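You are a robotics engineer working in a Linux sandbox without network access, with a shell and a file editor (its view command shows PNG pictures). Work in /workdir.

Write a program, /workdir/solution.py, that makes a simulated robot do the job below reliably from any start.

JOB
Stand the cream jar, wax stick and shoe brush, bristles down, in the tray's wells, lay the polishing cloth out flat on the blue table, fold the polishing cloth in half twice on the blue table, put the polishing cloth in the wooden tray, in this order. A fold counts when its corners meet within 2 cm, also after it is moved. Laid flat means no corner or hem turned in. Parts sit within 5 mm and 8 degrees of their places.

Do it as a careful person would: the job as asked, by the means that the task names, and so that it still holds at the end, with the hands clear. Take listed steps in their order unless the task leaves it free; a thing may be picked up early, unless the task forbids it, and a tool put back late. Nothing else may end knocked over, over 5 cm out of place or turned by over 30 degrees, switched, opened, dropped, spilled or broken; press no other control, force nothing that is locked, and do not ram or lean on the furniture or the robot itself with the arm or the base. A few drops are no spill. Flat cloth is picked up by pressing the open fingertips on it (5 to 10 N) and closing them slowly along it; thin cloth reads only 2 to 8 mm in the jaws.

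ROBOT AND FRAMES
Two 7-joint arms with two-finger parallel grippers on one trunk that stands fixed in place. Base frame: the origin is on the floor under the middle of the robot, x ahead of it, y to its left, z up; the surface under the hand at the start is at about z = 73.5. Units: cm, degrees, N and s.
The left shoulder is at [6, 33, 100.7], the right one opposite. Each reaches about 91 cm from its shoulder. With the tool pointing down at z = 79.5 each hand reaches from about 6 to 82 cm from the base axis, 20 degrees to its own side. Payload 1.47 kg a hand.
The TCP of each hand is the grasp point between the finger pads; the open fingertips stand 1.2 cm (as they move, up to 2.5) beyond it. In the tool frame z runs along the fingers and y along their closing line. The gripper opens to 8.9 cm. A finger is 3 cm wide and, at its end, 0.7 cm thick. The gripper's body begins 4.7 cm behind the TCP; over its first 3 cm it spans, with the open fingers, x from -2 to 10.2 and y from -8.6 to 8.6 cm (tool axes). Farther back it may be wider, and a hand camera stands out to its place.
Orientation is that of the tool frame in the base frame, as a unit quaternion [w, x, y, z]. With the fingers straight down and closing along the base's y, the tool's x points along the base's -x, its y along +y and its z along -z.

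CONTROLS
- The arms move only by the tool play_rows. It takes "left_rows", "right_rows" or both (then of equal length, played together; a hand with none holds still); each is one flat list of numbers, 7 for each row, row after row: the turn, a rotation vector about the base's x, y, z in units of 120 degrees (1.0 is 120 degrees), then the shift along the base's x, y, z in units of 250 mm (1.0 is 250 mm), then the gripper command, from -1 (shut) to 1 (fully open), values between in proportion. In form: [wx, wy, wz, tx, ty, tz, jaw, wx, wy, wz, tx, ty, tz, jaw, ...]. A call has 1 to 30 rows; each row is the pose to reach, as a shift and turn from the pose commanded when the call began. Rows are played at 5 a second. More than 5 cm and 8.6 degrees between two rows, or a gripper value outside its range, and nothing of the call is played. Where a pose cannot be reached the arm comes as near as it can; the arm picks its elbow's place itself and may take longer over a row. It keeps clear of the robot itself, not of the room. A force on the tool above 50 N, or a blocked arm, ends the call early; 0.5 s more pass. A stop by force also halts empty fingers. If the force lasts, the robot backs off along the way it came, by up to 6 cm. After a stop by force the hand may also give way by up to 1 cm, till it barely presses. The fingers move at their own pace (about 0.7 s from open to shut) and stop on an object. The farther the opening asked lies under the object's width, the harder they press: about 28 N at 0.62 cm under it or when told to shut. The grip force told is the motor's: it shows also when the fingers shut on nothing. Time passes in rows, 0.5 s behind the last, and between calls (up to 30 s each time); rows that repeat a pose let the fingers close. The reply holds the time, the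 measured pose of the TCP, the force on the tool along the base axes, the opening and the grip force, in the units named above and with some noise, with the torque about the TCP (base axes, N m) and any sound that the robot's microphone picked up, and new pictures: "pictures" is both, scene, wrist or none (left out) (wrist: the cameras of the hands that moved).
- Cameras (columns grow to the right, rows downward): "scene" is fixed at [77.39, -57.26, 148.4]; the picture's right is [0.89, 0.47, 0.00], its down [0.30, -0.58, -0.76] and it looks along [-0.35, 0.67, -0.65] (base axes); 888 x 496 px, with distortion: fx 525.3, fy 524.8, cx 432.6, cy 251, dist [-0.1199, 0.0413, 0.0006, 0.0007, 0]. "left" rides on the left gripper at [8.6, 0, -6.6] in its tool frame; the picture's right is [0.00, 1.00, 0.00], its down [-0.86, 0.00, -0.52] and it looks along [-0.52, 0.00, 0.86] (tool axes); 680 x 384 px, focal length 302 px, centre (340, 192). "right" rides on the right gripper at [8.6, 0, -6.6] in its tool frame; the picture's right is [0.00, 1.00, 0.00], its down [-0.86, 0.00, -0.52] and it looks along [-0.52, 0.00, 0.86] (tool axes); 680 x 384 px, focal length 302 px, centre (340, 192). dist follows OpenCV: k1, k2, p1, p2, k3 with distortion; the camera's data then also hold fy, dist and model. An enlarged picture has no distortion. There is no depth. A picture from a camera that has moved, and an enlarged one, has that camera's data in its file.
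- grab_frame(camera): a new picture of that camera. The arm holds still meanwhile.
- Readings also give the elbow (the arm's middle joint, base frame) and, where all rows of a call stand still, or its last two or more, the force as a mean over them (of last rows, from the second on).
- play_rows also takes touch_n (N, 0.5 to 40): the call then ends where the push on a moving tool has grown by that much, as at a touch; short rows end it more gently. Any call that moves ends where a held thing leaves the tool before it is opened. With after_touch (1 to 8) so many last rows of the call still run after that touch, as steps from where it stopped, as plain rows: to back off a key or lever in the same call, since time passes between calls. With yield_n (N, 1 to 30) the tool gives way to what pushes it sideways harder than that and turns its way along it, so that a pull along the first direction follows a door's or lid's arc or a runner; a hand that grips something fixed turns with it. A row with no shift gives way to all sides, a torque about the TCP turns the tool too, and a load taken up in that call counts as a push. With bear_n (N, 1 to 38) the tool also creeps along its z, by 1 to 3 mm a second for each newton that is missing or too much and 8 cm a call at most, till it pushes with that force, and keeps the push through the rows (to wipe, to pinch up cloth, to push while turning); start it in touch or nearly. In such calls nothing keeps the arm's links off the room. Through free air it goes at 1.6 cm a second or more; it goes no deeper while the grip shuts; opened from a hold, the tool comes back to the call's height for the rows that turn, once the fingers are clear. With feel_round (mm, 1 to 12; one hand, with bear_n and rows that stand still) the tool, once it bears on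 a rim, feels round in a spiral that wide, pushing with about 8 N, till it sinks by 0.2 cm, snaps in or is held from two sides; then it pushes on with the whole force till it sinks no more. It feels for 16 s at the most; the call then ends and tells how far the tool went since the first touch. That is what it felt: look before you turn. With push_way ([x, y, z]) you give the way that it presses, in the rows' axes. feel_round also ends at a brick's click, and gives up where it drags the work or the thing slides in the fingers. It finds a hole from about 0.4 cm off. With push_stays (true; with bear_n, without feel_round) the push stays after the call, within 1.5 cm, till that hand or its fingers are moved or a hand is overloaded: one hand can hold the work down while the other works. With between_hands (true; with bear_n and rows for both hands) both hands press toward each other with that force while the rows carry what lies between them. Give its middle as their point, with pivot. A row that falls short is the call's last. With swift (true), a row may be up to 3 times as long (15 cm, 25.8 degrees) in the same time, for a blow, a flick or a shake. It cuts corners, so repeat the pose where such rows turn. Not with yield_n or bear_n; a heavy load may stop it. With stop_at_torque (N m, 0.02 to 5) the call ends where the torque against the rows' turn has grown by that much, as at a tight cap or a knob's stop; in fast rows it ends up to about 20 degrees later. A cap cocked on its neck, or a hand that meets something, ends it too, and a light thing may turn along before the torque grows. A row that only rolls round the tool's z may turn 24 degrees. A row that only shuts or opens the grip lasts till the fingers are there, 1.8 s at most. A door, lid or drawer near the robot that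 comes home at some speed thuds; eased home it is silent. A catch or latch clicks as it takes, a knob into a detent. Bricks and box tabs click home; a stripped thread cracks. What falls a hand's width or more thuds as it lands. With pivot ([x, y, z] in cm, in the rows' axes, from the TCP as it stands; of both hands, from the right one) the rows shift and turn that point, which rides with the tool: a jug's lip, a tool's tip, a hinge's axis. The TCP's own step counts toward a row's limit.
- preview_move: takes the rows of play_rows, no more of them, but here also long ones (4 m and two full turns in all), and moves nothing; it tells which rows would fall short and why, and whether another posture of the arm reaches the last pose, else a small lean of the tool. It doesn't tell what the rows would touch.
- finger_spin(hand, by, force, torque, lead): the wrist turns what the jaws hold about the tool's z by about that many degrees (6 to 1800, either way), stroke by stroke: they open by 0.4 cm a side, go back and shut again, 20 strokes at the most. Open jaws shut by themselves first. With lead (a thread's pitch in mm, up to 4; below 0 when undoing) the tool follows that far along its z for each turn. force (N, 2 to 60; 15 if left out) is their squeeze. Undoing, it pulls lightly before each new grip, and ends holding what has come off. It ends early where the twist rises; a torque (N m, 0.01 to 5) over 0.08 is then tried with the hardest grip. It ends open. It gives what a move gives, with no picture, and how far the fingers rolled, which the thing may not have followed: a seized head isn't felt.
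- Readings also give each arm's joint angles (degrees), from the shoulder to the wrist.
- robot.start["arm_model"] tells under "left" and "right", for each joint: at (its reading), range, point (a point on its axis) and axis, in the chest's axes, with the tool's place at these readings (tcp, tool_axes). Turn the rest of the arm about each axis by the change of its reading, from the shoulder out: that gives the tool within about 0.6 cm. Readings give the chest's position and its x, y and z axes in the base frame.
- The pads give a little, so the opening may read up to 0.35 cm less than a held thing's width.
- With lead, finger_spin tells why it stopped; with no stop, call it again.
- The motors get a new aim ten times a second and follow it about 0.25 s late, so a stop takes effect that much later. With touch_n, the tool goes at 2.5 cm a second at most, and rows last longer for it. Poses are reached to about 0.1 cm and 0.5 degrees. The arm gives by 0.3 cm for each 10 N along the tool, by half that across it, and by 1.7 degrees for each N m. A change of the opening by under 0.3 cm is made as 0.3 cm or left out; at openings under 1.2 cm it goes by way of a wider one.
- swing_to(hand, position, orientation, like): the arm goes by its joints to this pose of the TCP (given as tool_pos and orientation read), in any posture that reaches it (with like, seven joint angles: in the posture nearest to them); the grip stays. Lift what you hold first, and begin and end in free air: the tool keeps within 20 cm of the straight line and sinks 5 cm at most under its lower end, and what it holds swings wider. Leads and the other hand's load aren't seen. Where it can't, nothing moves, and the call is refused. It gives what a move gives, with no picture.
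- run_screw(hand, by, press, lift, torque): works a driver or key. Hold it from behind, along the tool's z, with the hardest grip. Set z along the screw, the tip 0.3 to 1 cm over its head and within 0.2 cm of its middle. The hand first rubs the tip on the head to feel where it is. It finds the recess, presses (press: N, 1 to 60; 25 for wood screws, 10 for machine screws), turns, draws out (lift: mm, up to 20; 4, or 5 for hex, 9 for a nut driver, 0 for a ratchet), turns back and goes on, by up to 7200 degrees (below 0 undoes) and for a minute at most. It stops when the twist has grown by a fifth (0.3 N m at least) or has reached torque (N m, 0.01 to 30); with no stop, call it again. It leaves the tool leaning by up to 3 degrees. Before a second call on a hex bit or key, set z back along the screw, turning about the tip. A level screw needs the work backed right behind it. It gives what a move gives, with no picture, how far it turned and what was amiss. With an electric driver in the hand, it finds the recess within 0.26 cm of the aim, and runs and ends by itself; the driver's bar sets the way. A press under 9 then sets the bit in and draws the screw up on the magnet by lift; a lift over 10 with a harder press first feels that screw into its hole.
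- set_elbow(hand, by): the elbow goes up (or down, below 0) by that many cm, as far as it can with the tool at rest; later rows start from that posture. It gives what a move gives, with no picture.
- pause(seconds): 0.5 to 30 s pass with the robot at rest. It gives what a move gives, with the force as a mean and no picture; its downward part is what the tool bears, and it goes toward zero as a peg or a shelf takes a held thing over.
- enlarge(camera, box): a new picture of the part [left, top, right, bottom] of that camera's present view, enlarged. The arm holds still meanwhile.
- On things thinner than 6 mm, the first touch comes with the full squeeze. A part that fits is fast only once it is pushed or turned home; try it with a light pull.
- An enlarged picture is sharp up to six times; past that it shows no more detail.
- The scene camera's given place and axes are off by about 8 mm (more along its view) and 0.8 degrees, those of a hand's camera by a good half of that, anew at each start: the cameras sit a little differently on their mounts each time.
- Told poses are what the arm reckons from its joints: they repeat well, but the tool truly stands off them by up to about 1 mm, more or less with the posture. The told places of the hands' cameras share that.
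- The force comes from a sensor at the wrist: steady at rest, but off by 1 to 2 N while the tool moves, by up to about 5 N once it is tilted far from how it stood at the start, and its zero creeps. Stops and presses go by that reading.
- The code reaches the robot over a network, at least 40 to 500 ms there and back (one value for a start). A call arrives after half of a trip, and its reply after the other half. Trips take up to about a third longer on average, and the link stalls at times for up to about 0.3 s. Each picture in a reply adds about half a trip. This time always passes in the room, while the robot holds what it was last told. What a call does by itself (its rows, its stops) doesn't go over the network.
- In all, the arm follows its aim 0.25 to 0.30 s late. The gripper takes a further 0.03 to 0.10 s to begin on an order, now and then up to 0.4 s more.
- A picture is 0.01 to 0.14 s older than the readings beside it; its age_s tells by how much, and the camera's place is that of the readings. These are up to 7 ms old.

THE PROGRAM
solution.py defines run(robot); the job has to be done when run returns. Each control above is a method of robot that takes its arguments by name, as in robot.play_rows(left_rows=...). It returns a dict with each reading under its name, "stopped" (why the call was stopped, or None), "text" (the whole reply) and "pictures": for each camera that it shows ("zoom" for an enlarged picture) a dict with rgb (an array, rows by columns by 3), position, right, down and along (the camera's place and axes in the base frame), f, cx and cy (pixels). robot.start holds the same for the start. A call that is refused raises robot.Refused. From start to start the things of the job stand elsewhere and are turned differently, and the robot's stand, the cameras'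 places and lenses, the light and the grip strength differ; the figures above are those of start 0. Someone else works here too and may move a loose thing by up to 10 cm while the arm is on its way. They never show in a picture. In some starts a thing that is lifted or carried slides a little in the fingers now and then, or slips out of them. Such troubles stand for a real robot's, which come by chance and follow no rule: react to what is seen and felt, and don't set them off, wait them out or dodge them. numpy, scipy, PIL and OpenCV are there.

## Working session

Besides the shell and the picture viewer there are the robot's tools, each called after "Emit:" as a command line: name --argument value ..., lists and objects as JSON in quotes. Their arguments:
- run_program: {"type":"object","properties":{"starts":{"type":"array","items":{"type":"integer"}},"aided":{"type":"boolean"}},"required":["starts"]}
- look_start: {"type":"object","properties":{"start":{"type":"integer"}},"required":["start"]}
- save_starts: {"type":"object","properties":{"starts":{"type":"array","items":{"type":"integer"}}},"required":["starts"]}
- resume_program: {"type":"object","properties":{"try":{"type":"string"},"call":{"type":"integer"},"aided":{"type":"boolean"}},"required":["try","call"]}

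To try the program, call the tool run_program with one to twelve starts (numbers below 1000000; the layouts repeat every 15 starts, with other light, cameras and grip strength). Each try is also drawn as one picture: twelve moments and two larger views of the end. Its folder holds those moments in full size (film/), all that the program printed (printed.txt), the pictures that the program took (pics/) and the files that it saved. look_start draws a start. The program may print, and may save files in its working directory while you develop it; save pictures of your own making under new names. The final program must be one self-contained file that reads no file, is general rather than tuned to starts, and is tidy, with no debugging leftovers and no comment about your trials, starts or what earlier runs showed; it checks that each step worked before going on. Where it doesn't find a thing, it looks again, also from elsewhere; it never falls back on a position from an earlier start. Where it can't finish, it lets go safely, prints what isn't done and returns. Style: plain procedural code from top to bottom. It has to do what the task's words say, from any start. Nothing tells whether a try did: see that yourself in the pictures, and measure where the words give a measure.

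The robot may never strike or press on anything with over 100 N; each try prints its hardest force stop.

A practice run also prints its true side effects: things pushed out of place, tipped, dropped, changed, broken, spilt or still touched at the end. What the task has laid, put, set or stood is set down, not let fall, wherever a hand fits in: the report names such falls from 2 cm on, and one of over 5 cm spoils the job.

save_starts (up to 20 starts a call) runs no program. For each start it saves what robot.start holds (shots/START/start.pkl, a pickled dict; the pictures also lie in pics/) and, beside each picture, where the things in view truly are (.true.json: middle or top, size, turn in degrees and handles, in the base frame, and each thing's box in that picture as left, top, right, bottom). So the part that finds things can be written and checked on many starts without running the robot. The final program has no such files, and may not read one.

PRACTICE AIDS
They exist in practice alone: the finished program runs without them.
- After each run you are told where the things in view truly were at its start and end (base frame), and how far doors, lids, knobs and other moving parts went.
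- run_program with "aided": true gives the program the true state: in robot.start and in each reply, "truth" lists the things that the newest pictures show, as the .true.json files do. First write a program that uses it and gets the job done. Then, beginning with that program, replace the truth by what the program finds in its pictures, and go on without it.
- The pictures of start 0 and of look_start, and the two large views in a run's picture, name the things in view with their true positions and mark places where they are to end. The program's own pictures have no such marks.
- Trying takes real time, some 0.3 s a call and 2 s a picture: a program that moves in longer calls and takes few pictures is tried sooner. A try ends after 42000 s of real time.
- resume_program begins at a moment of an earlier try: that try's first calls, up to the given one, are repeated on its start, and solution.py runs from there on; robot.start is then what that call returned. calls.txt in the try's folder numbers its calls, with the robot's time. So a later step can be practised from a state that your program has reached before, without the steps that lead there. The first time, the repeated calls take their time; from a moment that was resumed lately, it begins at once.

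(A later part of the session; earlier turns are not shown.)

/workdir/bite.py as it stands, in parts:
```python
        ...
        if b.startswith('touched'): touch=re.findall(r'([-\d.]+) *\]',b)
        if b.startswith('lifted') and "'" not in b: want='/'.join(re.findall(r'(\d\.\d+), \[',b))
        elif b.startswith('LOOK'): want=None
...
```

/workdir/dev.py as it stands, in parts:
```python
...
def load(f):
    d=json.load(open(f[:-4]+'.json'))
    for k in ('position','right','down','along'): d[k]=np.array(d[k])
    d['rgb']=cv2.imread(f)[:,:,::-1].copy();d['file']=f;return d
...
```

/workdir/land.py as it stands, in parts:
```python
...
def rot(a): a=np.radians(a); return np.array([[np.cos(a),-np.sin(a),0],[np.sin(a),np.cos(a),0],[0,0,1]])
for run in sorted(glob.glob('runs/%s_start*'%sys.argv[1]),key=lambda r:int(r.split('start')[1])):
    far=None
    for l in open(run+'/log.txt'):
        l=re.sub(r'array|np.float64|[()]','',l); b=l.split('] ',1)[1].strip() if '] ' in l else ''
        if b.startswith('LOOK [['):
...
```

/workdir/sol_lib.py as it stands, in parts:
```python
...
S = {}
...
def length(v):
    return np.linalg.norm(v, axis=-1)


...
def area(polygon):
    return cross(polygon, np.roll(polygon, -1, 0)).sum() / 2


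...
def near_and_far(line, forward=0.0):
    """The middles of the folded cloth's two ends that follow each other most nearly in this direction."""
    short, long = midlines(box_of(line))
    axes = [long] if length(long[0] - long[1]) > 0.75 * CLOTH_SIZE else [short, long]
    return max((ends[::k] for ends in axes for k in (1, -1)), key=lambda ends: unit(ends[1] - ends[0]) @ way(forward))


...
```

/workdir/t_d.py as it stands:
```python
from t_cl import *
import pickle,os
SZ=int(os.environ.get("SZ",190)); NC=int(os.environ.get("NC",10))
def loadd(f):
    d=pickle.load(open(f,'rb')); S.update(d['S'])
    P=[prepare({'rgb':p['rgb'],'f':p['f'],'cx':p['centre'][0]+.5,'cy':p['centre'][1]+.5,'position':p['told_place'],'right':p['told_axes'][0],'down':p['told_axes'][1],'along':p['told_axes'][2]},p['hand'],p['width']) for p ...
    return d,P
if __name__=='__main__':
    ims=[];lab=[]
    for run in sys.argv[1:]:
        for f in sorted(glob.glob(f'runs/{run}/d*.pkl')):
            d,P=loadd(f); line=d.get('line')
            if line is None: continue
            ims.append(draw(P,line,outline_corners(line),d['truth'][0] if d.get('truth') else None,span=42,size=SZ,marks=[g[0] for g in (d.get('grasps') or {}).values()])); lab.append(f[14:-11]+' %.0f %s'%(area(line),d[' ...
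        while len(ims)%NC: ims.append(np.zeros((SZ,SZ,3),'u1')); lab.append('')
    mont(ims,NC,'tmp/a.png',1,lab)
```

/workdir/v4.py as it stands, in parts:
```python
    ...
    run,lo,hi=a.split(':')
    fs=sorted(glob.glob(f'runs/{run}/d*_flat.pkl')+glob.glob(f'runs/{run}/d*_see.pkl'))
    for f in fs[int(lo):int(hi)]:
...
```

View /workdir/tmp/a.png

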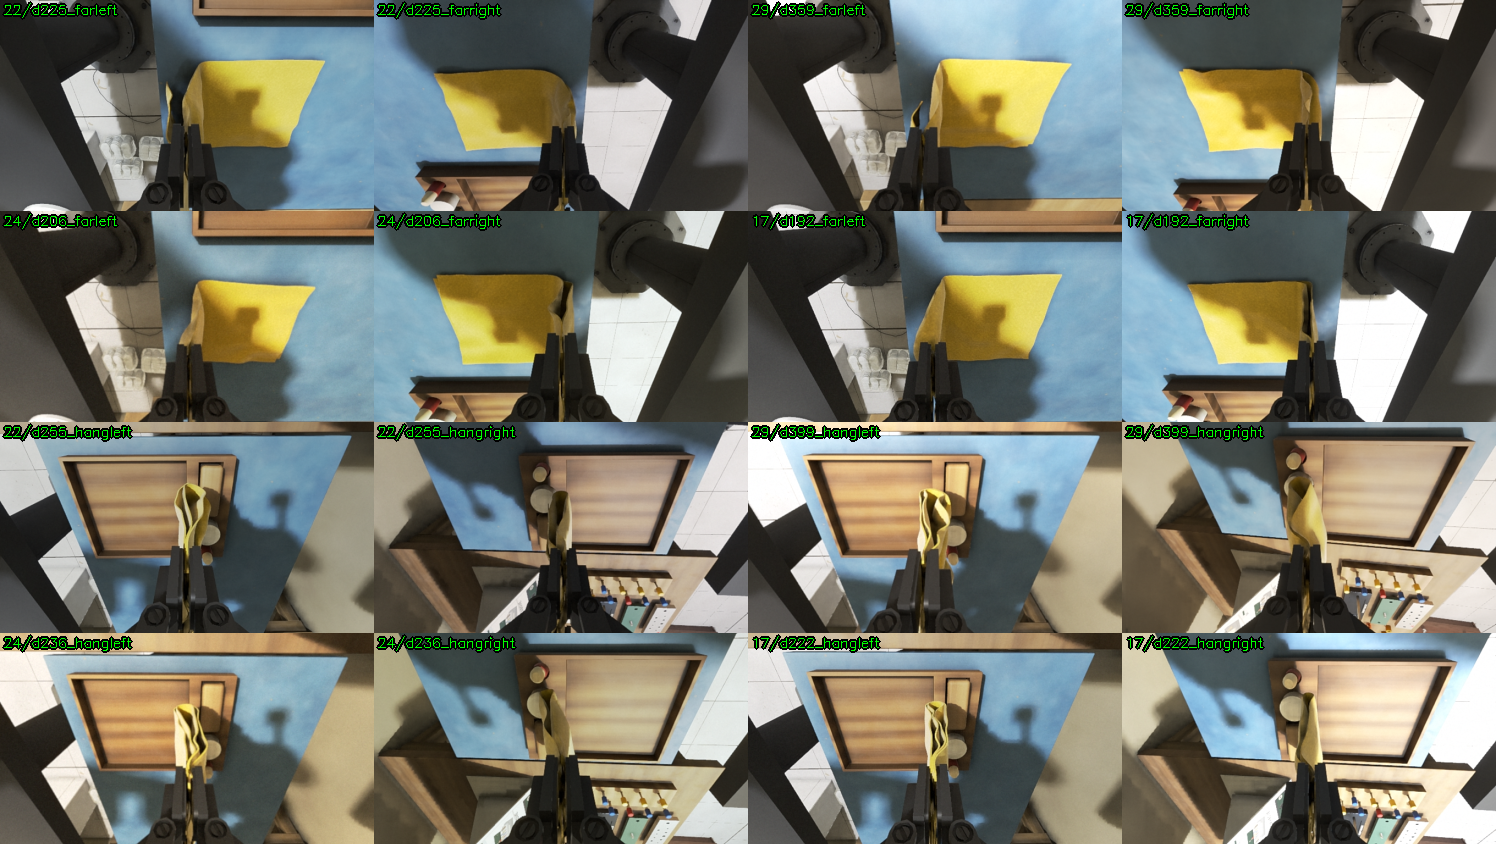

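```bash
cd /workdir && cat > jut.py <<'E'
import sys,re,glob,pickle
from t_d import *
np.set_printoptions(precision=1,suppress=True,linewidth=200)
for run in sorted(glob.glob('runs/%s_start*'%sys.argv[1])):
    G={}
    for l in open(run+'/log.txt'):
        l=re.sub(r'array|np.float64|[()]','',l); b=l.split('] ',1)[1].strip() if '] ' in l else ''
        if b.startswith('lifted') and "'" not in b: G[int(l.split('#')[1].split(']')[0])]='/'.join(re.findall(r'(\d\.\d+), \[',b))
    fs=sorted(glob.glob(run+'/d*_see.pkl')); ns=[int(f[-11:-8]) for f in fs]
    for f,n,m in zip(fs,ns,ns[1:]):
        g=[v for k,v in G.items() if n<k<m]
        d=pickle.load(open(f,'rb')); S.update(d['S']); line=d['line']; near,far=near_and_far(line)
        if near[0]>S['edge']+0.3: L0=length(far-near)
        if not g: continue
        c=np.array(d['truth'][0]); c=c[c[:,0]<37]
        o=[S['edge']-np.median(line[(np.abs(line[:,1]-near[1]-s*5.7)<1.2)&(line[:,0]<near[0]+3),0]) for s in (1,0,-1)]
        print(run[-2:],'strip' if area(line)>300 else 'square',g[0],'o L/M/R',np.array(o),'box',round(S['edge']-near[0],1),'len',round(length(far-near)-L0,1),'true',np.sort(34-c[:,0]),'edge %.2f'%S['edge'])
E
python3 jut.py 062
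```

```text
15 strip 0.29/0.29 o L/M/R [1.3 1.1 1. ] box 1.7 len 0.2 true [0.9 1.1] edge 33.98
15 square 0.38/0.38 o L/M/R [1.7 1.8 1.3] box 1.9 len -0.1 true [1.  1.  1.1 1.4] edge 34.00
16 strip 0.25/0.29 o L/M/R [1.7 1.6 1.5] box 1.7 len -0.2 true [1.3 1.5] edge 34.11
16 square 0.4/0.4 o L/M/R [1.7 1.5 1.5] box 1.9 len -0.1 true [-0.1  0.7  0.8  1.3] edge 34.06
17 strip 0.28/0.25 o L/M/R [2.3 1.4 1.2] box 2.4 len 0.4 true [1.  1.2] edge 34.15
17 square 0.45/0.39 o L/M/R [2.3 2.3 2.3] box 2.3 len 0.1 true [0.9 1.5 1.6 1.7] edge 34.12
18 strip 1.15/0.29 o L/M/R [2.2 1.2 1.6] box 2.2 len -0.3 true [1.  1.5] edge 34.03
18 strip 0.35/0.96 o L/M/R [1.4 1.1 2. ] box 2.5 len -0.2 true [-0.6  1.9] edge 34.03
18 strip 0.38/1.15 o L/M/R [1.2 1.3 1.6] box 2.2 len -0.9 true [0.7 2.5] edge 34.05
18 strip 0.06/1.15 o L/M/R [0.9 1.  1.8] box 2.2 len -0.6 true [0.7 1.6] edge 34.08
18 strip 0.35/0.93 o L/M/R [1.4 1.3 1.5] box 2.0 len -1.0 true [0.6 2.2] edge 34.11
19 strip 0.32/0.27 o L/M/R [1.8 1.7 1.5] box 1.9 len 0.0 true [1.  1.4] edge 34.03
19 square 0.41/0.41 o L/M/R [2.3 1.8 1.6] box 2.3 len -0.1 true [0.1 0.8 1.5 1.8] edge 34.07
20 strip 0.29/0.24 o L/M/R [1.8 1.5 1.2] box 2.1 len 0.1 true [0.9 1.4] edge 34.03
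20 square 0.43/0.36 o L/M/R [2.  2.2 1.9] box 2.3 len -0.3 true [1.2 1.4 1.9 2. ] edge 34.03
20 square 0.36/0.36 o L/M/R [1.9 1.8 1.6] box 2.1 len -0.1 true [-0.5  0.3  0.6  0.7] edge 34.04
20 square 0.24/0.41 o L/M/R [1.2 1.2 0.9] box 1.6 len 0.2 true [-1.8 -0.2  0.2  0.4] edge 34.03
20 square 0.43/0.41 o L/M/R [1.9 1.8 1.4] box 2.0 len -0.2 true [0.9 1.  1.2 1.2] edge 34.06
21 strip 0.2/0.28 o L/M/R [1.8 1.7 1.4] box 2.0 len -0.1 true [1.3 1.4] edge 34.10
21 square 0.32/0.41 o L/M/R [2.1 2.4 1.7] box 2.5 len 0.1 true [0.9 1.3 1.5 1.8] edge 34.05
21 square 0.48/0.41 o L/M/R [1.5 1.6 0.9] box 1.6 len -0.1 true [0.5 0.7 0.9 1.2] edge 34.10
22 strip 0.24/0.2 o L/M/R [1.8 1.5 1.2] box 1.8 len 0.1 true [1.2 1.5] edge 33.69
22 square 0.4/0.4 o L/M/R [1.8 1.7 1.6] box 2.0 len -0.8 true [2.1 2.3 2.6] edge 33.57
23 strip 0.24/0.27 o L/M/R [1.9 1.7 1.2] box 1.9 len -0.1 true [1.1 1.5] edge 34.05
23 square 0.41/0.48 o L/M/R [1.9 1.7 1.3] box 1.9 len -0.1 true [0.8 0.9 1.1 1.3] edge 34.11
24 strip 0.28/0.28 o L/M/R [2.1 1.8 1.6] box 2.2 len 0.1 true [1.  1.4] edge 34.05
24 square 0.44/0.44 o L/M/R [2.3 2.1 1.5] box 2.3 len -0.2 true [0.1 1.1 1.7 1.8] edge 34.05
25 strip 0.19/0.29 o L/M/R [1.8 1.8 1.4] box 1.9 len -0.3 true [1.3 1.5] edge 33.99
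25 square 0.38/0.93 o L/M/R [2.2 2.2 1.8] box 2.4 len 0.1 true [1.6 1.6 1.8 2. ] edge 34.00
25 square 0.38/0.96 o L/M/R [1.9 2.  1.4] box 2.2 len 0.2 true [1.1 1.1 1.4 1.7] edge 34.01
25 square 0.38/0.35 o L/M/R [1.8 1.7 1.6] box 1.9 len 0.3 true [0.9 1.2 1.4 1.4] edge 34.00
25 square 0.38/0.32 o L/M/R [1.8 2.  2. ] box 2.1 len 0.4 true [1.  1.2 1.4 1.4] edge 34.03
29 strip 0.32/0.16 o L/M/R [2.  1.1 1.2] box 2.0 len -0.2 true [-1.5  0.9] edge 33.97
29 strip 0.32/0.16 o L/M/R [2.3 1.3 1.4] box 2.5 len 0.2 true [-1.2  1.6] edge 33.95
29 strip 0.28/0.2 o L/M/R [1.6 0.9 0.5] box 1.6 len -0.1 true [-1.7  0.6] edge 33.93
29 square 0.4/0.4 o L/M/R [1.8 1.3 1.6] box 1.8 len -0.5 true [1.  1.2 1.6] edge 34.02
```

```bash
cd /workdir && ls && wc -l src/*.py && cat src/a_core.py
```

```text
bite.py
build.py
cu.py
dev.py
ed.py
exp.py
jut.py
land.py
lg.sh
mont.py
old
pics
pm.py
runs
shots
sol_lib.py
solution.py
src
st.py
start0
t_b8.py
t_br.py
t_cal.py
t_ch.py
t_cl.py
t_col.py
t_d.py
t_e.py
t_edge.py
t_f.py
t_g.py
t_h.py
t_i.py
t_it.py
t_it2.py
t_j.py
t_jar.py
t_ov.py
t_p.py
t_plan.py
t_r.py
t_s.py
t_x.py
tmp
v.py
v2.py
v3.py
v4.py
v5.py
x1.py
x_head.py
xl3.py
xl4.py
xl5.py
xl6.py
xlib.py
xlib2.py
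  315 src/a_core.py
  409 src/b_vision.py
  355 src/c_items.py
  102 src/d_cloth.py
  344 src/e_spread.py
  232 src/f_fold.py
   48 src/y_main.py
 1805 total
"""Stand the jar, wax stick and brush in the tray; spread, fold and stow the cloth.

Lengths are in cm and angles in degrees, in the robot's base frame.  A hand pose is
(position, heading of the tool's x axis, lean), where the lean is a horizontal vector
that tells which way and by how many degrees the fingers point off the vertical.
"""
import re
from itertools import islice, product

import cv2
import numpy as np
from scipy import ndimage
from scipy.optimize import least_squares
from scipy.spatial.distance import cdist
from scipy.spatial.transform import Rotation
import time, pickle  #DBG
np.set_printoptions(precision=2, suppress=True, linewidth=200)  #DBG

HANDS = ("left", "right")
OTHER = {"left": "right", "right": "left"}
SIDE = {"left": 1.0, "right": -1.0}
SHOULDER = {"left": np.array([6.0, 33.0, 100.7]), "right": np.array([6.0, -33.0, 100.7])}
ARM_LENGTH, WRIST_BACK, WRIST_ASIDE = 64.9, 24.7, 7.6
FULL_OPEN = 8.89
CAMERA_IN_TOOL = np.array([8.6, 0.0, -6.6])
CAMERA_PITCH = 31.0
UP = np.array([0.0, 0.0, 1.0])

TRAY_SIZE, TRAY_HEIGHT, TRAY_FLOOR = (27.0, 20.0), 2.6, 0.6
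BAY_MIDDLE, BAY_SIZE = np.array([-3.5, 0.0]), 18.8
WELLS = {"cream jar": np.array([9.75, -3.05]), "wax stick": np.array([9.75, -7.8]),
         "shoe brush": np.array([9.75, 4.75])}
CLOTH_SIZE = 30.0

S = {}
LOG = [None]  #DBG
def note(*a):  #DBG
    if LOG[0] is None: LOG[0] = open('log.txt', 'w'); LOG.append(time.time())  #DBG
    print('[%.0f/%.0f #%d]' % (S.get('now', {}).get('t', 0), time.time() - LOG[1], S.get('calls', 0)), *[round(float(x), 2) if isinstance(x, (float, np.floating)) else x for x in a], file=LOG[0], flush=True)  #DBG
def tr(name, key=None):  #DBG
    for t in S.get('truth', []):  #DBG
        if t['name'] == name and (key is None or key in t): return t if key is None else t[key]  #DBG


# ---------------------------------------------------------------- geometry

def unit(v):
    v = np.asarray(v, float)
    return v / np.maximum(np.linalg.norm(v, axis=-1, keepdims=True), 1e-9)


def length(v):
    return np.linalg.norm(v, axis=-1)


def way(angle):
    return np.array([np.cos(np.radians(angle)), np.sin(np.radians(angle))])


def angle_of(v):
    return float(np.degrees(np.arctan2(v[1], v[0])))


def nearest_turn(angle, to, period=360.0):
    return angle + period * round((to - angle) / period)


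def at_height(xy, height):
    """The point at this height over the table."""
    return np.array([xy[0], xy[1], S["z"] + height])


def about(axis, angle):
    return Rotation.from_rotvec(np.radians(angle) * np.asarray(axis, float)).as_matrix()


def rectangle(middle, size):
    return np.asarray(middle) + np.array([[-1, -1], [1, -1], [1, 1], [-1, 1]]) * np.asarray(size) / 2


def circle(middle, radius, count=24):
    return np.asarray(middle) + radius * way(np.arange(count) * 360 / count).T


def lathe(*rings):
    return np.vstack([np.c_[circle((0, 0), radius, 20), np.full(20, z)] for radius, z in rings])


def tool_axes(heading, lean):
    leaning = Rotation.from_rotvec(np.radians([lean[1], -lean[0], 0.0])).as_matrix()
    return leaning @ about(UP, heading) @ np.diag([1.0, -1.0, -1.0])


def heading_and_lean(axes, near):
    z = axes[:, 2]
    lean = unit(z[:2]) * np.degrees(np.arctan2(length(z[:2]), -z[2]))
    x = Rotation.from_rotvec(np.radians([-lean[1], lean[0], 0.0])).apply(axes[:, 0])
    return nearest_turn(angle_of(x), near), lean


def pose(position, heading, lean=(0.0, 0.0)):
    return np.array(position, float), float(heading), np.array(lean, float)


def shifted(hand_pose, by):
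    return pose(hand_pose[0] + by, hand_pose[1], hand_pose[2])


def tip_length(opening):
    """How far the fingertips stand beyond the TCP."""
    return float(np.interp(opening, [0, 1.5, 3, 5, 7, 8.9], [2.45, 2.5, 2.47, 2.3, 1.87, 1.25]))


def outward(hand, point):
    return angle_of(np.asarray(point)[:2] - SHOULDER[hand][:2])


def spare_reach(hand, hand_pose):
    """How much arm length is left at this pose; below zero it is out of reach."""
    position, heading, lean = hand_pose
    if abs(heading - outward(hand, position)) > 158:
        return -99.0
    z = tool_axes(heading, lean)[:, 2]
    arm = position - WRIST_BACK * z - SHOULDER[hand]
    along = arm @ z
    return ARM_LENGTH - np.hypot(along, length(arm - along * z) - WRIST_ASIDE)


def reaching(hand, position, heading, lean=(0.0, 0.0), spare=1.0):
    """This pose, with the fingers leaning outward as far as is needed to reach it."""
    for extra in range(0, 60, 2):
        candidate = pose(position, heading, np.array(lean) + extra * way(outward(hand, position)))
        if spare_reach(hand, candidate) >= spare:
            break
    return candidate


# ---------------------------------------------------------------- room for the hand

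def finger_points(width):
    tip = tip_length(width)
    return np.array([[x, side * (width / 2 + y), tip - back] for side in (-1, 1) for x in (-1.5, 0, 1.5)
                     for back, thick in ((0, 0.7), (1.5, 1.1), (3, 1.5), (5, 2.2)) for y in (0, thick)])


def body_points(width):
    knuckles = [[x, y * (width / 2 + 4.2), -4.7] for x in (-2, 2) for y in (-1, -0.6, 0, 0.6, 1)]
    camera = [[x, y, z] for x in (6, 8, 10.2) for y in (-4.7, -2.3, 0, 2.3, 4.7) for z in (-4.7, -8)]
    return np.vstack([knuckles, camera, lathe((5.6, -8.0), (5.6, -15.0), (5.6, -25.0))[::2]])


def in_base(points, hand_pose):
    return hand_pose[0] + points @ tool_axes(*hand_pose[1:]).T


def intrusions(points):
    """How deep each point is in the space kept for things behind, left of and right of the table."""
    x, y, height = points[:, 0], points[:, 1], points[:, 2] - S["z"]
    (_, right), (far, left) = S["table"]
    return np.array([np.minimum(x - far, 2.0 * (height - 18.5)),
                     np.minimum(y - left - 5.5, 8.0 + 1.5 * np.maximum(x - far + 26.0, 0.0) - height),
                     np.minimum(right - 4.0 - y, 14.0 - height)])


def kept_clear(hand_pose, width):
    """This pose, pushed back toward the table as far as the hand intrudes on the surroundings."""
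    if S["table"] is None:
        return hand_pose
    behind, left, right = np.maximum(intrusions(in_base(body_points(width), hand_pose)).max(1), 0.0)
    return shifted(hand_pose, [-behind, right - left, 0.0])


# ---------------------------------------------------------------- motion

def tcp(hand):
    return np.array(S["now"][hand + "_tool_pos"], float)


def axes_now(hand):
    w, x, y, z = S["now"][hand + "_orientation"]
    return Rotation.from_quat([x, y, z, w]).as_matrix()


def pose_now(hand):
    roll = SIDE[hand] * S["now"][hand + "_joint angles"][6]
    return pose(tcp(hand), *heading_and_lean(axes_now(hand), outward(hand, tcp(hand)) + roll))


def opening(hand):
    return float(S["now"][hand + "_grip_width"])


def force(hand):
    return np.array(S["now"][hand + "_ft_force"], float)


def jaw_command(width):
    return float(np.clip(2 * width / FULL_OPEN - 1, -1, 1))


def play(rows, **options):
    """Play rows for one or both hands; tells whether the call was stopped early."""
    flat = {hand + "_rows": [float(v) for row in own for v in row] for hand, own in rows.items()}
    S["now"] = S["robot"].play_rows(pictures="none", **flat, **options)
    S['calls'] = S.get('calls', 0) + 1; S['truth'] = S['now'].get('truth', [])  #DBG
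    for l in S['now']['text'].split('\n'):  #DBG
        if not l.startswith(('t:', 'left_', 'right_', 'chest')) and 'joints allow' not in l and 'as much as was asked' not in l and 'stops so far' not in l: note('   !!', l[:230])  #DBG
    return bool(S["now"]["stopped"])


def spaced(paths, step):
    """The hands' paths with poses put in between, in step with each other and near enough to be rows."""
    track = {hand: [pose_now(hand)] for hand in paths}
    for leg in zip(*paths.values()):
        starts = [own[-1] for own in track.values()]
        count = max(max(length(b[0] - a[0]) / step, np.hypot(b[1] - a[1], length(b[2] - a[2])) / 7.8)
                    for a, b in zip(starts, leg))
        count = max(1, int(np.ceil(count - 1e-6)))
        for own, a, b in zip(track.values(), starts, leg):
            own += [tuple(u + (v - u) * (i + 1) / count for u, v in zip(a, b)) for i in range(count)]
    return track


def rows_to(hand, poses, widths=None):
    """The rows that take this hand from where it is through these poses and openings."""
    origin, back = tcp(hand), axes_now(hand).T
    widths = [S["width"][hand]] * len(poses) if widths is None else widths
    return [[*Rotation.from_matrix(tool_axes(heading, lean) @ back).as_rotvec(degrees=True) / 120,
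             *(position - origin) / 25, jaw_command(width)] for (position, heading, lean), width in zip(poses, widths)]


def reachable(paths):
    """Whether the arms can follow these paths together."""
    rows = {hand + "_rows": np.ravel(rows_to(hand, poses)).tolist() for hand, poses in paths.items()}
    try:
        text = S["robot"].preview_move(**rows)["text"]
    except S["robot"].Refused:
        note('preview refused')  #DBG
        return False
    if "fall short" in text: note('preview', text[:150].replace('\n', ' '))  #DBG
    return "fall short" not in text


def move(paths, step=4.0, widths=None, settle=1, **options):
    """Take each hand through its list of poses, in step; tells whether it was stopped."""
    S["width"].update(widths or {})
    ahead = {hand: [kept_clear(own, S["width"][hand]) for own in poses[1:] + poses[-1:] * settle]
             for hand, poses in spaced(paths, step).items()}
    shortfalls = 0
    while all(ahead.values()):
        track = spaced(ahead, min(step + 0.5, 4.9))
        if play({hand: rows_to(hand, poses[1:31]) for hand, poses in track.items()}, **options):
            return True
        short = re.search(r"out of reach.*?row (\d+)", S["now"]["text"])
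        shortfalls += short is not None
        if shortfalls > 3:
            return True
        ahead = {hand: poses[31 if short is None else int(short[1]) + 1:] for hand, poses in track.items()}
    return False


def unwind(hand):
    """Bring the arm back to its first posture if its shoulder has wound far from it; the tool stays."""
    if np.abs(np.subtract(S["now"][hand + "_joint angles"], S["posture"][hand]))[[0, 2]].max() > 55:
        note('unwind', hand, S["now"][hand + "_joint angles"], S["posture"][hand])  #DBG
        try:
            S["now"] = S["robot"].swing_to(hand=hand, position=tcp(hand).tolist(), like=S["posture"][hand],
                                           orientation=S["now"][hand + "_orientation"])
        except S["robot"].Refused:
            note('unwind refused')  #DBG
            pass


def go(hand, *poses, width=None, **options):
    return move({hand: list(poses)}, widths=None if width is None else {hand: width}, **options)


def set_jaws(widths, rows=1, wait=2, **options):
    """Open or shut the fingers over so many rows, with the hands at rest."""
    ramp = {hand: np.linspace(opening(hand), width, rows + 1)[1:] for hand, width in widths.items()}
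    S["width"].update(widths)
    return play({hand: [[0] * 6 + [jaw_command(w)] for w in [*own, *[own[-1]] * wait]]
                 for hand, own in ramp.items()}, **options)


def touch_down(hand, depth, push=3.0, step=0.3):
    """Lower the hand by at most this depth; tells whether it met something."""
    return go(hand, shifted(pose_now(hand), -depth * UP), step=step, settle=0, touch_n=push)


def parked(hand):
    return pose([36.0, SIDE[hand] * 47.0 - 5.0, S["z"] + 32.0], SIDE[hand] * 10.0)


def raised(hand, height):
    """The present pose, lifted to at least this height over the table."""
    position, heading, lean = pose_now(hand)
    return reaching(hand, at_height(position, max(height, position[2] - S["z"])), heading, lean, spare=0.3)


def park(*hands):
    hands = [hand for hand in hands if length(tcp(hand) - parked(hand)[0]) > 2]
    if hands:
        move({hand: [raised(hand, 18.0), parked(hand)] for hand in hands}, step=4.8, settle=0)


def approach(hand, target, height):
    """A path to this pose that keeps at this height over the table on its way."""
    over = reaching(hand, at_height(target[0], max(height, target[0][2] - S["z"])), *target[1:], spare=0.3)
    return [raised(hand, height), over, target]


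def travel(targets, widths=None, height=14.0):
    """Bring empty hands to these poses, keeping above the things on the table."""
    return move({hand: approach(hand, target, height) for hand, target in targets.items()}, step=4.8, widths=widths)
```

```bash
cd /workdir && cat src/f_fold.py src/y_main.py
```

```text
# ---------------------------------------------------------------- folding and stowing
# Both hands carry a crease or an end of the cloth, and lay it down with that part leading.
# Stations: how far the fingertips are short of the goal, how high, and their tilt.

FIRST_FOLD = [(19.0, 17.0, 0.0), (17.0, 13.0, 8.0), (11.0, 8.0, 20.0), (3.0, 2.5, 32.0), (0.0, 1.2, 32.0)]
LIFT_END = [(0.5, 5.0, 0.0), (2.0, 12.5, 0.0), (-3.0, 12.5, 0.0)]
SECOND_FOLD = [(12.0, 12.5, 0.0), (8.0, 10.7, 12.0), (4.0, 7.3, 22.0), (1.1, 3.6, 22.0), (0.0, 1.4, 22.0)]
LIFT_SQUARE = [(-2.0, 6.0, 0.0), (-7.0, 13.0, 0.0), (-9.0, 21.0, 0.0)]
INTO_BAY = [(14.0, 21.0, 0.0), (14.0, 15.0, 0.0), (13.0, 12.5, 4.0), (8.0, 8.0, 11.0), (2.5, 3.6, 18.0),
            (0.0, 2.2, 18.0)]
HANDS_APART, SLIDE_WIDTH, EDGE_WIDTH, EDGE_TILT, OVERHANG, INSIDE_EDGE = 11.4, 8.0, 4.5, 19.0, 2.0, 1.0


def midlines(corners):
    middles = (corners + np.roll(corners, 1, 0)) / 2
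    return sorted([middles[[0, 2]], middles[[1, 3]]], key=lambda ends: length(ends[0] - ends[1]))


def near_and_far(line, forward=0.0):
    """The middles of the folded cloth's two ends that follow each other most nearly in this direction."""
    short, long = midlines(box_of(line))
    axes = [long] if length(long[0] - long[1]) > 0.75 * CLOTH_SIZE else [short, long]
    return max((ends[::k] for ends in axes for k in (1, -1)), key=lambda ends: unit(ends[1] - ends[0]) @ way(forward))


def is_folded(line, times):
    """Whether this is the outline of the cloth folded in half so many times, edge on edge."""
    if line is None or not times:
        return line is not None and is_flat(line, 0.6)
    short, long = (length(a - b) for a, b in midlines(box_of(line)))
    note('folded?', times, short, long, area(line), dists())  #DBG
    if times == 1:
        return 13.8 < short < 15.9 and 28.5 < long < 30.9 and area(line) > 395
    return 12.5 < short and long < 16.6 and area(line) > 165
def dists():  #DBG
    c = np.array(cloth_truth()[0]) if cloth_truth() else np.zeros((4, 3))  #DBG
    return 'DIST', [round(float(length(c[i] - c[j])), 1) for i, j in ((0, 1), (1, 2), (2, 3), (3, 0), (0, 2), (1, 3))]  #DBG


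def laying_paths(stations, goal, forward, gap, headings, lean=(0.0, 0.0)):
    """The hands' paths when they lay what they hold at the goal, the left hand lying across from the right one."""
    across = way(forward + 90.0) * np.sign(way(forward)[0])
    return {hand: [tip_pose(hand, goal - back * way(forward) + SIDE[hand] * gap / 2 * across, height,
                            headings[hand], lean - tilt * way(forward)) for back, height, tilt in stations]
            for hand in HANDS}


def facing(turn=0.0):
    """Headings at which the hands stand closest together, with their cameras outward."""
    return {hand: turn + SIDE[hand] * 90.0 for hand in HANDS}


def carry_cloth(paths, step):
    """Take the held cloth along these paths; tells whether both hands still hold it."""
    if move(paths, step=step, settle=2) or min(map(opening, HANDS)) < EMPTY:
        put_cloth_down(HANDS)
        return False
    snap('carried'); note(dists())  #DBG
    return True


def draw_off(forward):
    """Open the tilted fingers, draw them out from under the cloth and bring the hands up and apart."""
    set_jaws(dict.fromkeys(HANDS, 2.5), wait=1)
    paths = {hand: [reaching(hand, *shifted(pose_now(hand), np.append(3.5 * way(forward), 1.0)), spare=0.3)]
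             for hand in HANDS}
    move(paths, step=0.8, settle=0)
    for hand in HANDS:
        apart = np.append(5.0 * unit(tcp(hand) - tcp(OTHER[hand]))[:2], 0.0)
        clear = reaching(hand, *shifted(paths[hand][0], np.append(way(forward), 5.0)))
        paths[hand] = [clear, reaching(hand, clear[0] + apart + 4.0 * UP, clear[1])]
    move(paths, step=2.0, settle=0)


def first_fold(line):
    """Pinch the flat cloth at both ends of a midline, lift it till the halves hang together and lay them down."""
    forward, goal = 65.0, np.array([S["edge"] + 22.0, lane() + 6.0])
    corners = line[cdist(square_of(line), line).argmin(1)]
    creases = [(nearest_turn(forward + 90.0 - angle_of(a - b), 0.0), (a + b) / 2, length(a - b) - 4.0)
               for ends in midlines(corners) for a, b in (ends, ends[::-1])]
    for turn, middle, gap in sorted(creases, key=lambda crease: abs(crease[0])):
        heading = forward - 90.0
        spots = {hand: middle + SIDE[hand] * gap / 2 * way(forward + 90.0 - turn) for hand in HANDS}
        grasps = {hand: pinch_pose(spot, heading - turn) for hand, spot in spots.items()}
        laying = laying_paths(FIRST_FOLD, goal, forward, gap, dict.fromkeys(HANDS, heading))
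        paths = {hand: [tip_pose(hand, spot, height, heading - turn) for height in (7.0, 17.0)] + laying[hand]
                 for hand, spot in spots.items()}
        if reachable({hand: [*approach(hand, hover_over(hand, own), 10.0), own, *paths[hand]]
                      for hand, own in grasps.items()}):
            break
    else:
        return
    if not hover(grasps, line, PINCH_WIDTH):
        return
    pinch(grasps, 0.45, (0.0, 0.0))
    if not all(ONE_LAYER <= opening(hand) < WEDGED for hand in HANDS):
        release(HANDS)
    elif carry_cloth({hand: own[:3] for hand, own in paths.items()}, 2.0) \
            and carry_cloth({hand: own[3:] for hand, own in paths.items()}, 1.5):
        draw_off(forward)


def edge_place():
    """Where the cloth's near end has to jut over the table's edge: as far between the arms as the tray allows."""
    return np.array([S["edge"] - OVERHANG, np.clip(-3.0, lane() - 10.0, lane() + 10.0)])


def edge_lean():
    """How the hands lean along the table's edge, so that neither wrist comes too near its shoulder."""
    y = edge_place()[1]
    return np.array([0.0, 2.0 * (y - np.clip(y, -3.0, 3.0))])


def lies_at_edge(line):
    near, far = near_and_far(line)
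    note('at edge?', near, far, angle_of(far - near), S["edge"], lane())  #DBG
    return (np.abs(near - edge_place()) < [0.55, 1.5]).all() and abs(angle_of(far - near)) < 3.5


def slide_to_edge(line, forward=0.0):
    """Press the fingertips on the middle of the folded cloth, and turn and slide it to the table's near edge."""
    near, far = near_and_far(line, forward)
    middle, goal, turn = (near + far) / 2, edge_place() + [length(far - near) / 2, 0.0], -angle_of(far - near)
    press = pinch_pose(middle, outward("right", middle) - turn / 2, width=SLIDE_WIDTH)
    park("left")
    if not hover({"right": press}, line, SLIDE_WIDTH):
        return False
    come_down({"right": press})
    height, roomy = tcp("right")[2] - S["z"] - 0.2, [middle[0], np.clip(middle[1], lane() - 7.0, lane() + 7.0)]
    go("right", *[pose(at_height(spot, height), press[1] + share * turn)
                  for spot, share in ((middle, 0.0), (roomy, 0.1), (roomy, 0.9), (goal, 1.0))], step=0.5, settle=2)
    note('slid', force("right"))  #DBG
    go("right", raised("right", 8.0), step=1.0, settle=0)
    return True


def edge_pose(hand, tip, tilt, width):
    """The pose with the inner fingertip resting on this point and, by the tilt, the outer one lower down."""
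    axes = about((0, 1, 0), -tilt) @ tool_axes(SIDE[hand] * 90.0, edge_lean())
    offset = axes @ [0.0, SIDE[hand] * width / 2, tip_length(width)] - 1.2 * abs(axes[2, 0]) * UP
    return pose(tip - offset, *heading_and_lean(axes, SIDE[hand] * 90.0))


def roll_jaws(tips, stages):
    """Take the jaws through these stages of tilt and opening, with the inner fingertips at rest."""
    steps = np.vstack([np.linspace(a, b, 6)[1:] for a, b in zip(stages, stages[1:])] + [stages[-1]] * 2)
    S["width"].update(dict.fromkeys(HANDS, stages[-1][1]))
    play({hand: rows_to(hand, [edge_pose(hand, tip, *step) for step in steps], steps[:, 1]) for hand, tip in tips.items()})


def take_at_edge(line, least, most):
    """Pin the cloth inside the table's edge and roll its jutting end up into the jaws.

    Tells whether both jaws then read as they should with all layers in them; else it lets go.
    """
    near, _ = near_and_far(line)
    tips = {hand: at_height((S["edge"] + INSIDE_EDGE, near[1] + SIDE[hand] * HANDS_APART / 2), 0.0) for hand in HANDS}
    if not hover({hand: edge_pose(hand, tips[hand] - 2.0 * UP, 0.0, EDGE_WIDTH) for hand in HANDS}, line, EDGE_WIDTH):
        return False
    grasps = {hand: edge_pose(hand, tips[hand], EDGE_TILT, EDGE_WIDTH) for hand in HANDS}
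    come_down(grasps)
    note('arms', *[(S['now'][h + '_joint angles'], S['now'][h + '_elbow']) for h in HANDS])  #DBG
    tips = {hand: at_height(tips[hand], tcp(hand)[2] - grasps[hand][0][2]) for hand in HANDS}
    if max(tip[2] for tip in tips.values()) < S["z"] + 1.4:
        roll_jaws(tips, [(EDGE_TILT, EDGE_WIDTH), (EDGE_TILT, tips["left"][0] - near[0] - 0.6),
                         (0.0, INSIDE_EDGE + 0.3), (0.0, 0.0)])
        note('closed', *[(opening(h), force(h)) for h in grasps])  #DBG
        move({hand: [shifted(pose_now(hand), 1.5 * UP)] for hand in HANDS}, step=0.5, settle=2)
        note('lifted', *[(opening(h), force(h)) for h in grasps])  #DBG
        if all(least <= opening(hand) < most for hand in HANDS):
            return True
        roll_jaws(tips, [(0.0, 0.0), (0.0, 0.0), (0.0, EDGE_WIDTH)])
    move({hand: [pose(at_height(tcp(hand), 9.0), SIDE[hand] * 90.0)] for hand in HANDS}, step=1.0, settle=0)
    return False


def end_paths(stations, goal, forward=0.0):
    """The paths of the hands that hold an end of the folded cloth."""
    return laying_paths(stations, goal, forward, HANDS_APART, facing(nearest_turn(forward, 0.0, 180.0)), edge_lean())


def far_end():
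    """The middle of the held strip's far end, as it lies on the table; or None."""
    pictures = [take_picture(hand) for hand in HANDS]
    line = cloth_outline(pictures, 0.3)
    dump('far', pictures=pictures, line=line, truth=cloth_truth())  #DBG
    if line is None or not 12.0 < line[:, 0].max() - tcp("left")[0] < 20.0:
        return None
    short = line[:, 0].max() - line[:, 0]
    y = np.percentile(line[(short > 2.0) & (short < 6.0), 1], [25, 75]).mean()
    end = line[(short < 3.0) & (np.abs(line[:, 1] - y) < 6.0), 0]
    note('far end', np.median(end), y, cloth_truth())  #DBG
    return np.array([np.median(end), y]) if len(end) else None


def second_fold(line):
    """Lift the strip's near end, see where its far end then lies and lay the one on the other."""
    near, far = near_and_far(line)
    held = np.array([S["edge"] + INSIDE_EDGE, near[1]])
    if not (take_at_edge(line, ONE_LAYER, TWO_LAYERS) and carry_cloth(end_paths(LIFT_END, held), 1.5)):
        return
    end = far_end()
    end = held + [19.0, 0.0] if end is None else end
    lying = angle_of(end - held)
    goal, forward = end - (held[0] - near[0] - 0.6) * way(lying), lying + angle_of(far - near)
    if carry_cloth(end_paths(SECOND_FOLD, goal, forward), 1.2):
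        set_jaws(dict.fromkeys(HANDS, 2.5), wait=1)
        for station, gap, step in (((-4.0, 1.1, 0.0), 0.0, 0.6), ((-4.0, 7.0, 0.0), 0.0, 2.0), ((0.0, 12.0, 0.0), 10.0, 3.0)):
            move(laying_paths([station], goal, forward, HANDS_APART + gap, facing(forward)), step=step, settle=0)


def into_bay(stations):
    return end_paths(stations, on_tray(BAY_MIDDLE + [-4.8, 0.0])[:2], S["tray"][2] + 180.0)


def stow(line):
    """Take the folded cloth by its open end, see where the tray is and lay the cloth in its bay."""
    held = np.array([S["edge"] + INSIDE_EDGE, near_and_far(line)[0][1]])
    if not (take_at_edge(line, 0.375, 0.75) and carry_cloth(end_paths(LIFT_SQUARE, held), 2.0)
            and carry_cloth(into_bay(INTO_BAY[:1]), 2.0)):
        return
    pictures = [take_picture(hand) for hand in HANDS]
    dump('hang', pictures=pictures)  #DBG
    for picture in pictures:
        picture["clear"] &= ~ndimage.binary_dilation(colours(picture)["cloth"], iterations=6)
    refresh_tray(pictures)
    if carry_cloth(into_bay(INTO_BAY), 1.5):
        set_jaws(dict.fromkeys(HANDS, 2.5), wait=1)
        move(into_bay([(-0.5, 1.9, 0.0)]), step=0.6, widths=dict.fromkeys(HANDS, EDGE_WIDTH))
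        move(into_bay([(-0.5, 8.0, 0.0)]), step=1.0, settle=0)


# ---------------------------------------------------------------- the job

def begin(robot):
    S.update(robot=robot, now=robot.start, z=73.5, width=dict.fromkeys(HANDS, FULL_OPEN), frames={}, stood=[],
             table=None, misses=[], pinched={}, posture={}, doubtful=[],
             mount=dict.fromkeys(HANDS, np.zeros(6)), cast=dict.fromkeys(HANDS, np.zeros(2)))


def is_stowed(line):
    return is_folded(line, 2) and over_bay(line, 0.3).mean() > 0.95


def fold_and_stow(line):
    """Fold the flat cloth twice and put it in the tray; gives how many of these three steps hold."""
    for done, step in enumerate((first_fold, second_fold, stow)):
        forward = 180.0 if step is stow else 0.0
        for _ in range(7 if done else 3):
            if done and (forward or not lies_at_edge(line)):
                forward = 0.0 if slide_to_edge(line, forward) else forward
            else:
                step(line)
            line = see_cloth()
            dump('see', pictures=S['pictures'], line=line, truth=cloth_truth())  #DBG
            if not is_folded(line, done) or is_stowed(line):
                break
        if not (is_stowed(line) if step is stow else is_folded(line, done + 1)):
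            return done
    return 3


def run(robot):
    begin(robot)
    if not survey():
        print("Not done: the blue table or the tray was not found.")
        return
    for name in THINGS:
        if not stand_in_well(name):
            print("Not done:", name)
    pickle.dump({k: v for k, v in S.items() if k not in ('robot', 'now', 'pictures')}, open('state.pkl', 'wb'))  #DBG
    for _ in range(1):
        line = spread_cloth()
        done = -1 if line is None else fold_and_stow(line)
        print('done', done, S['now']['t'])  #DBG
        if done in (-1, 3):
            break
    park(*HANDS)
```

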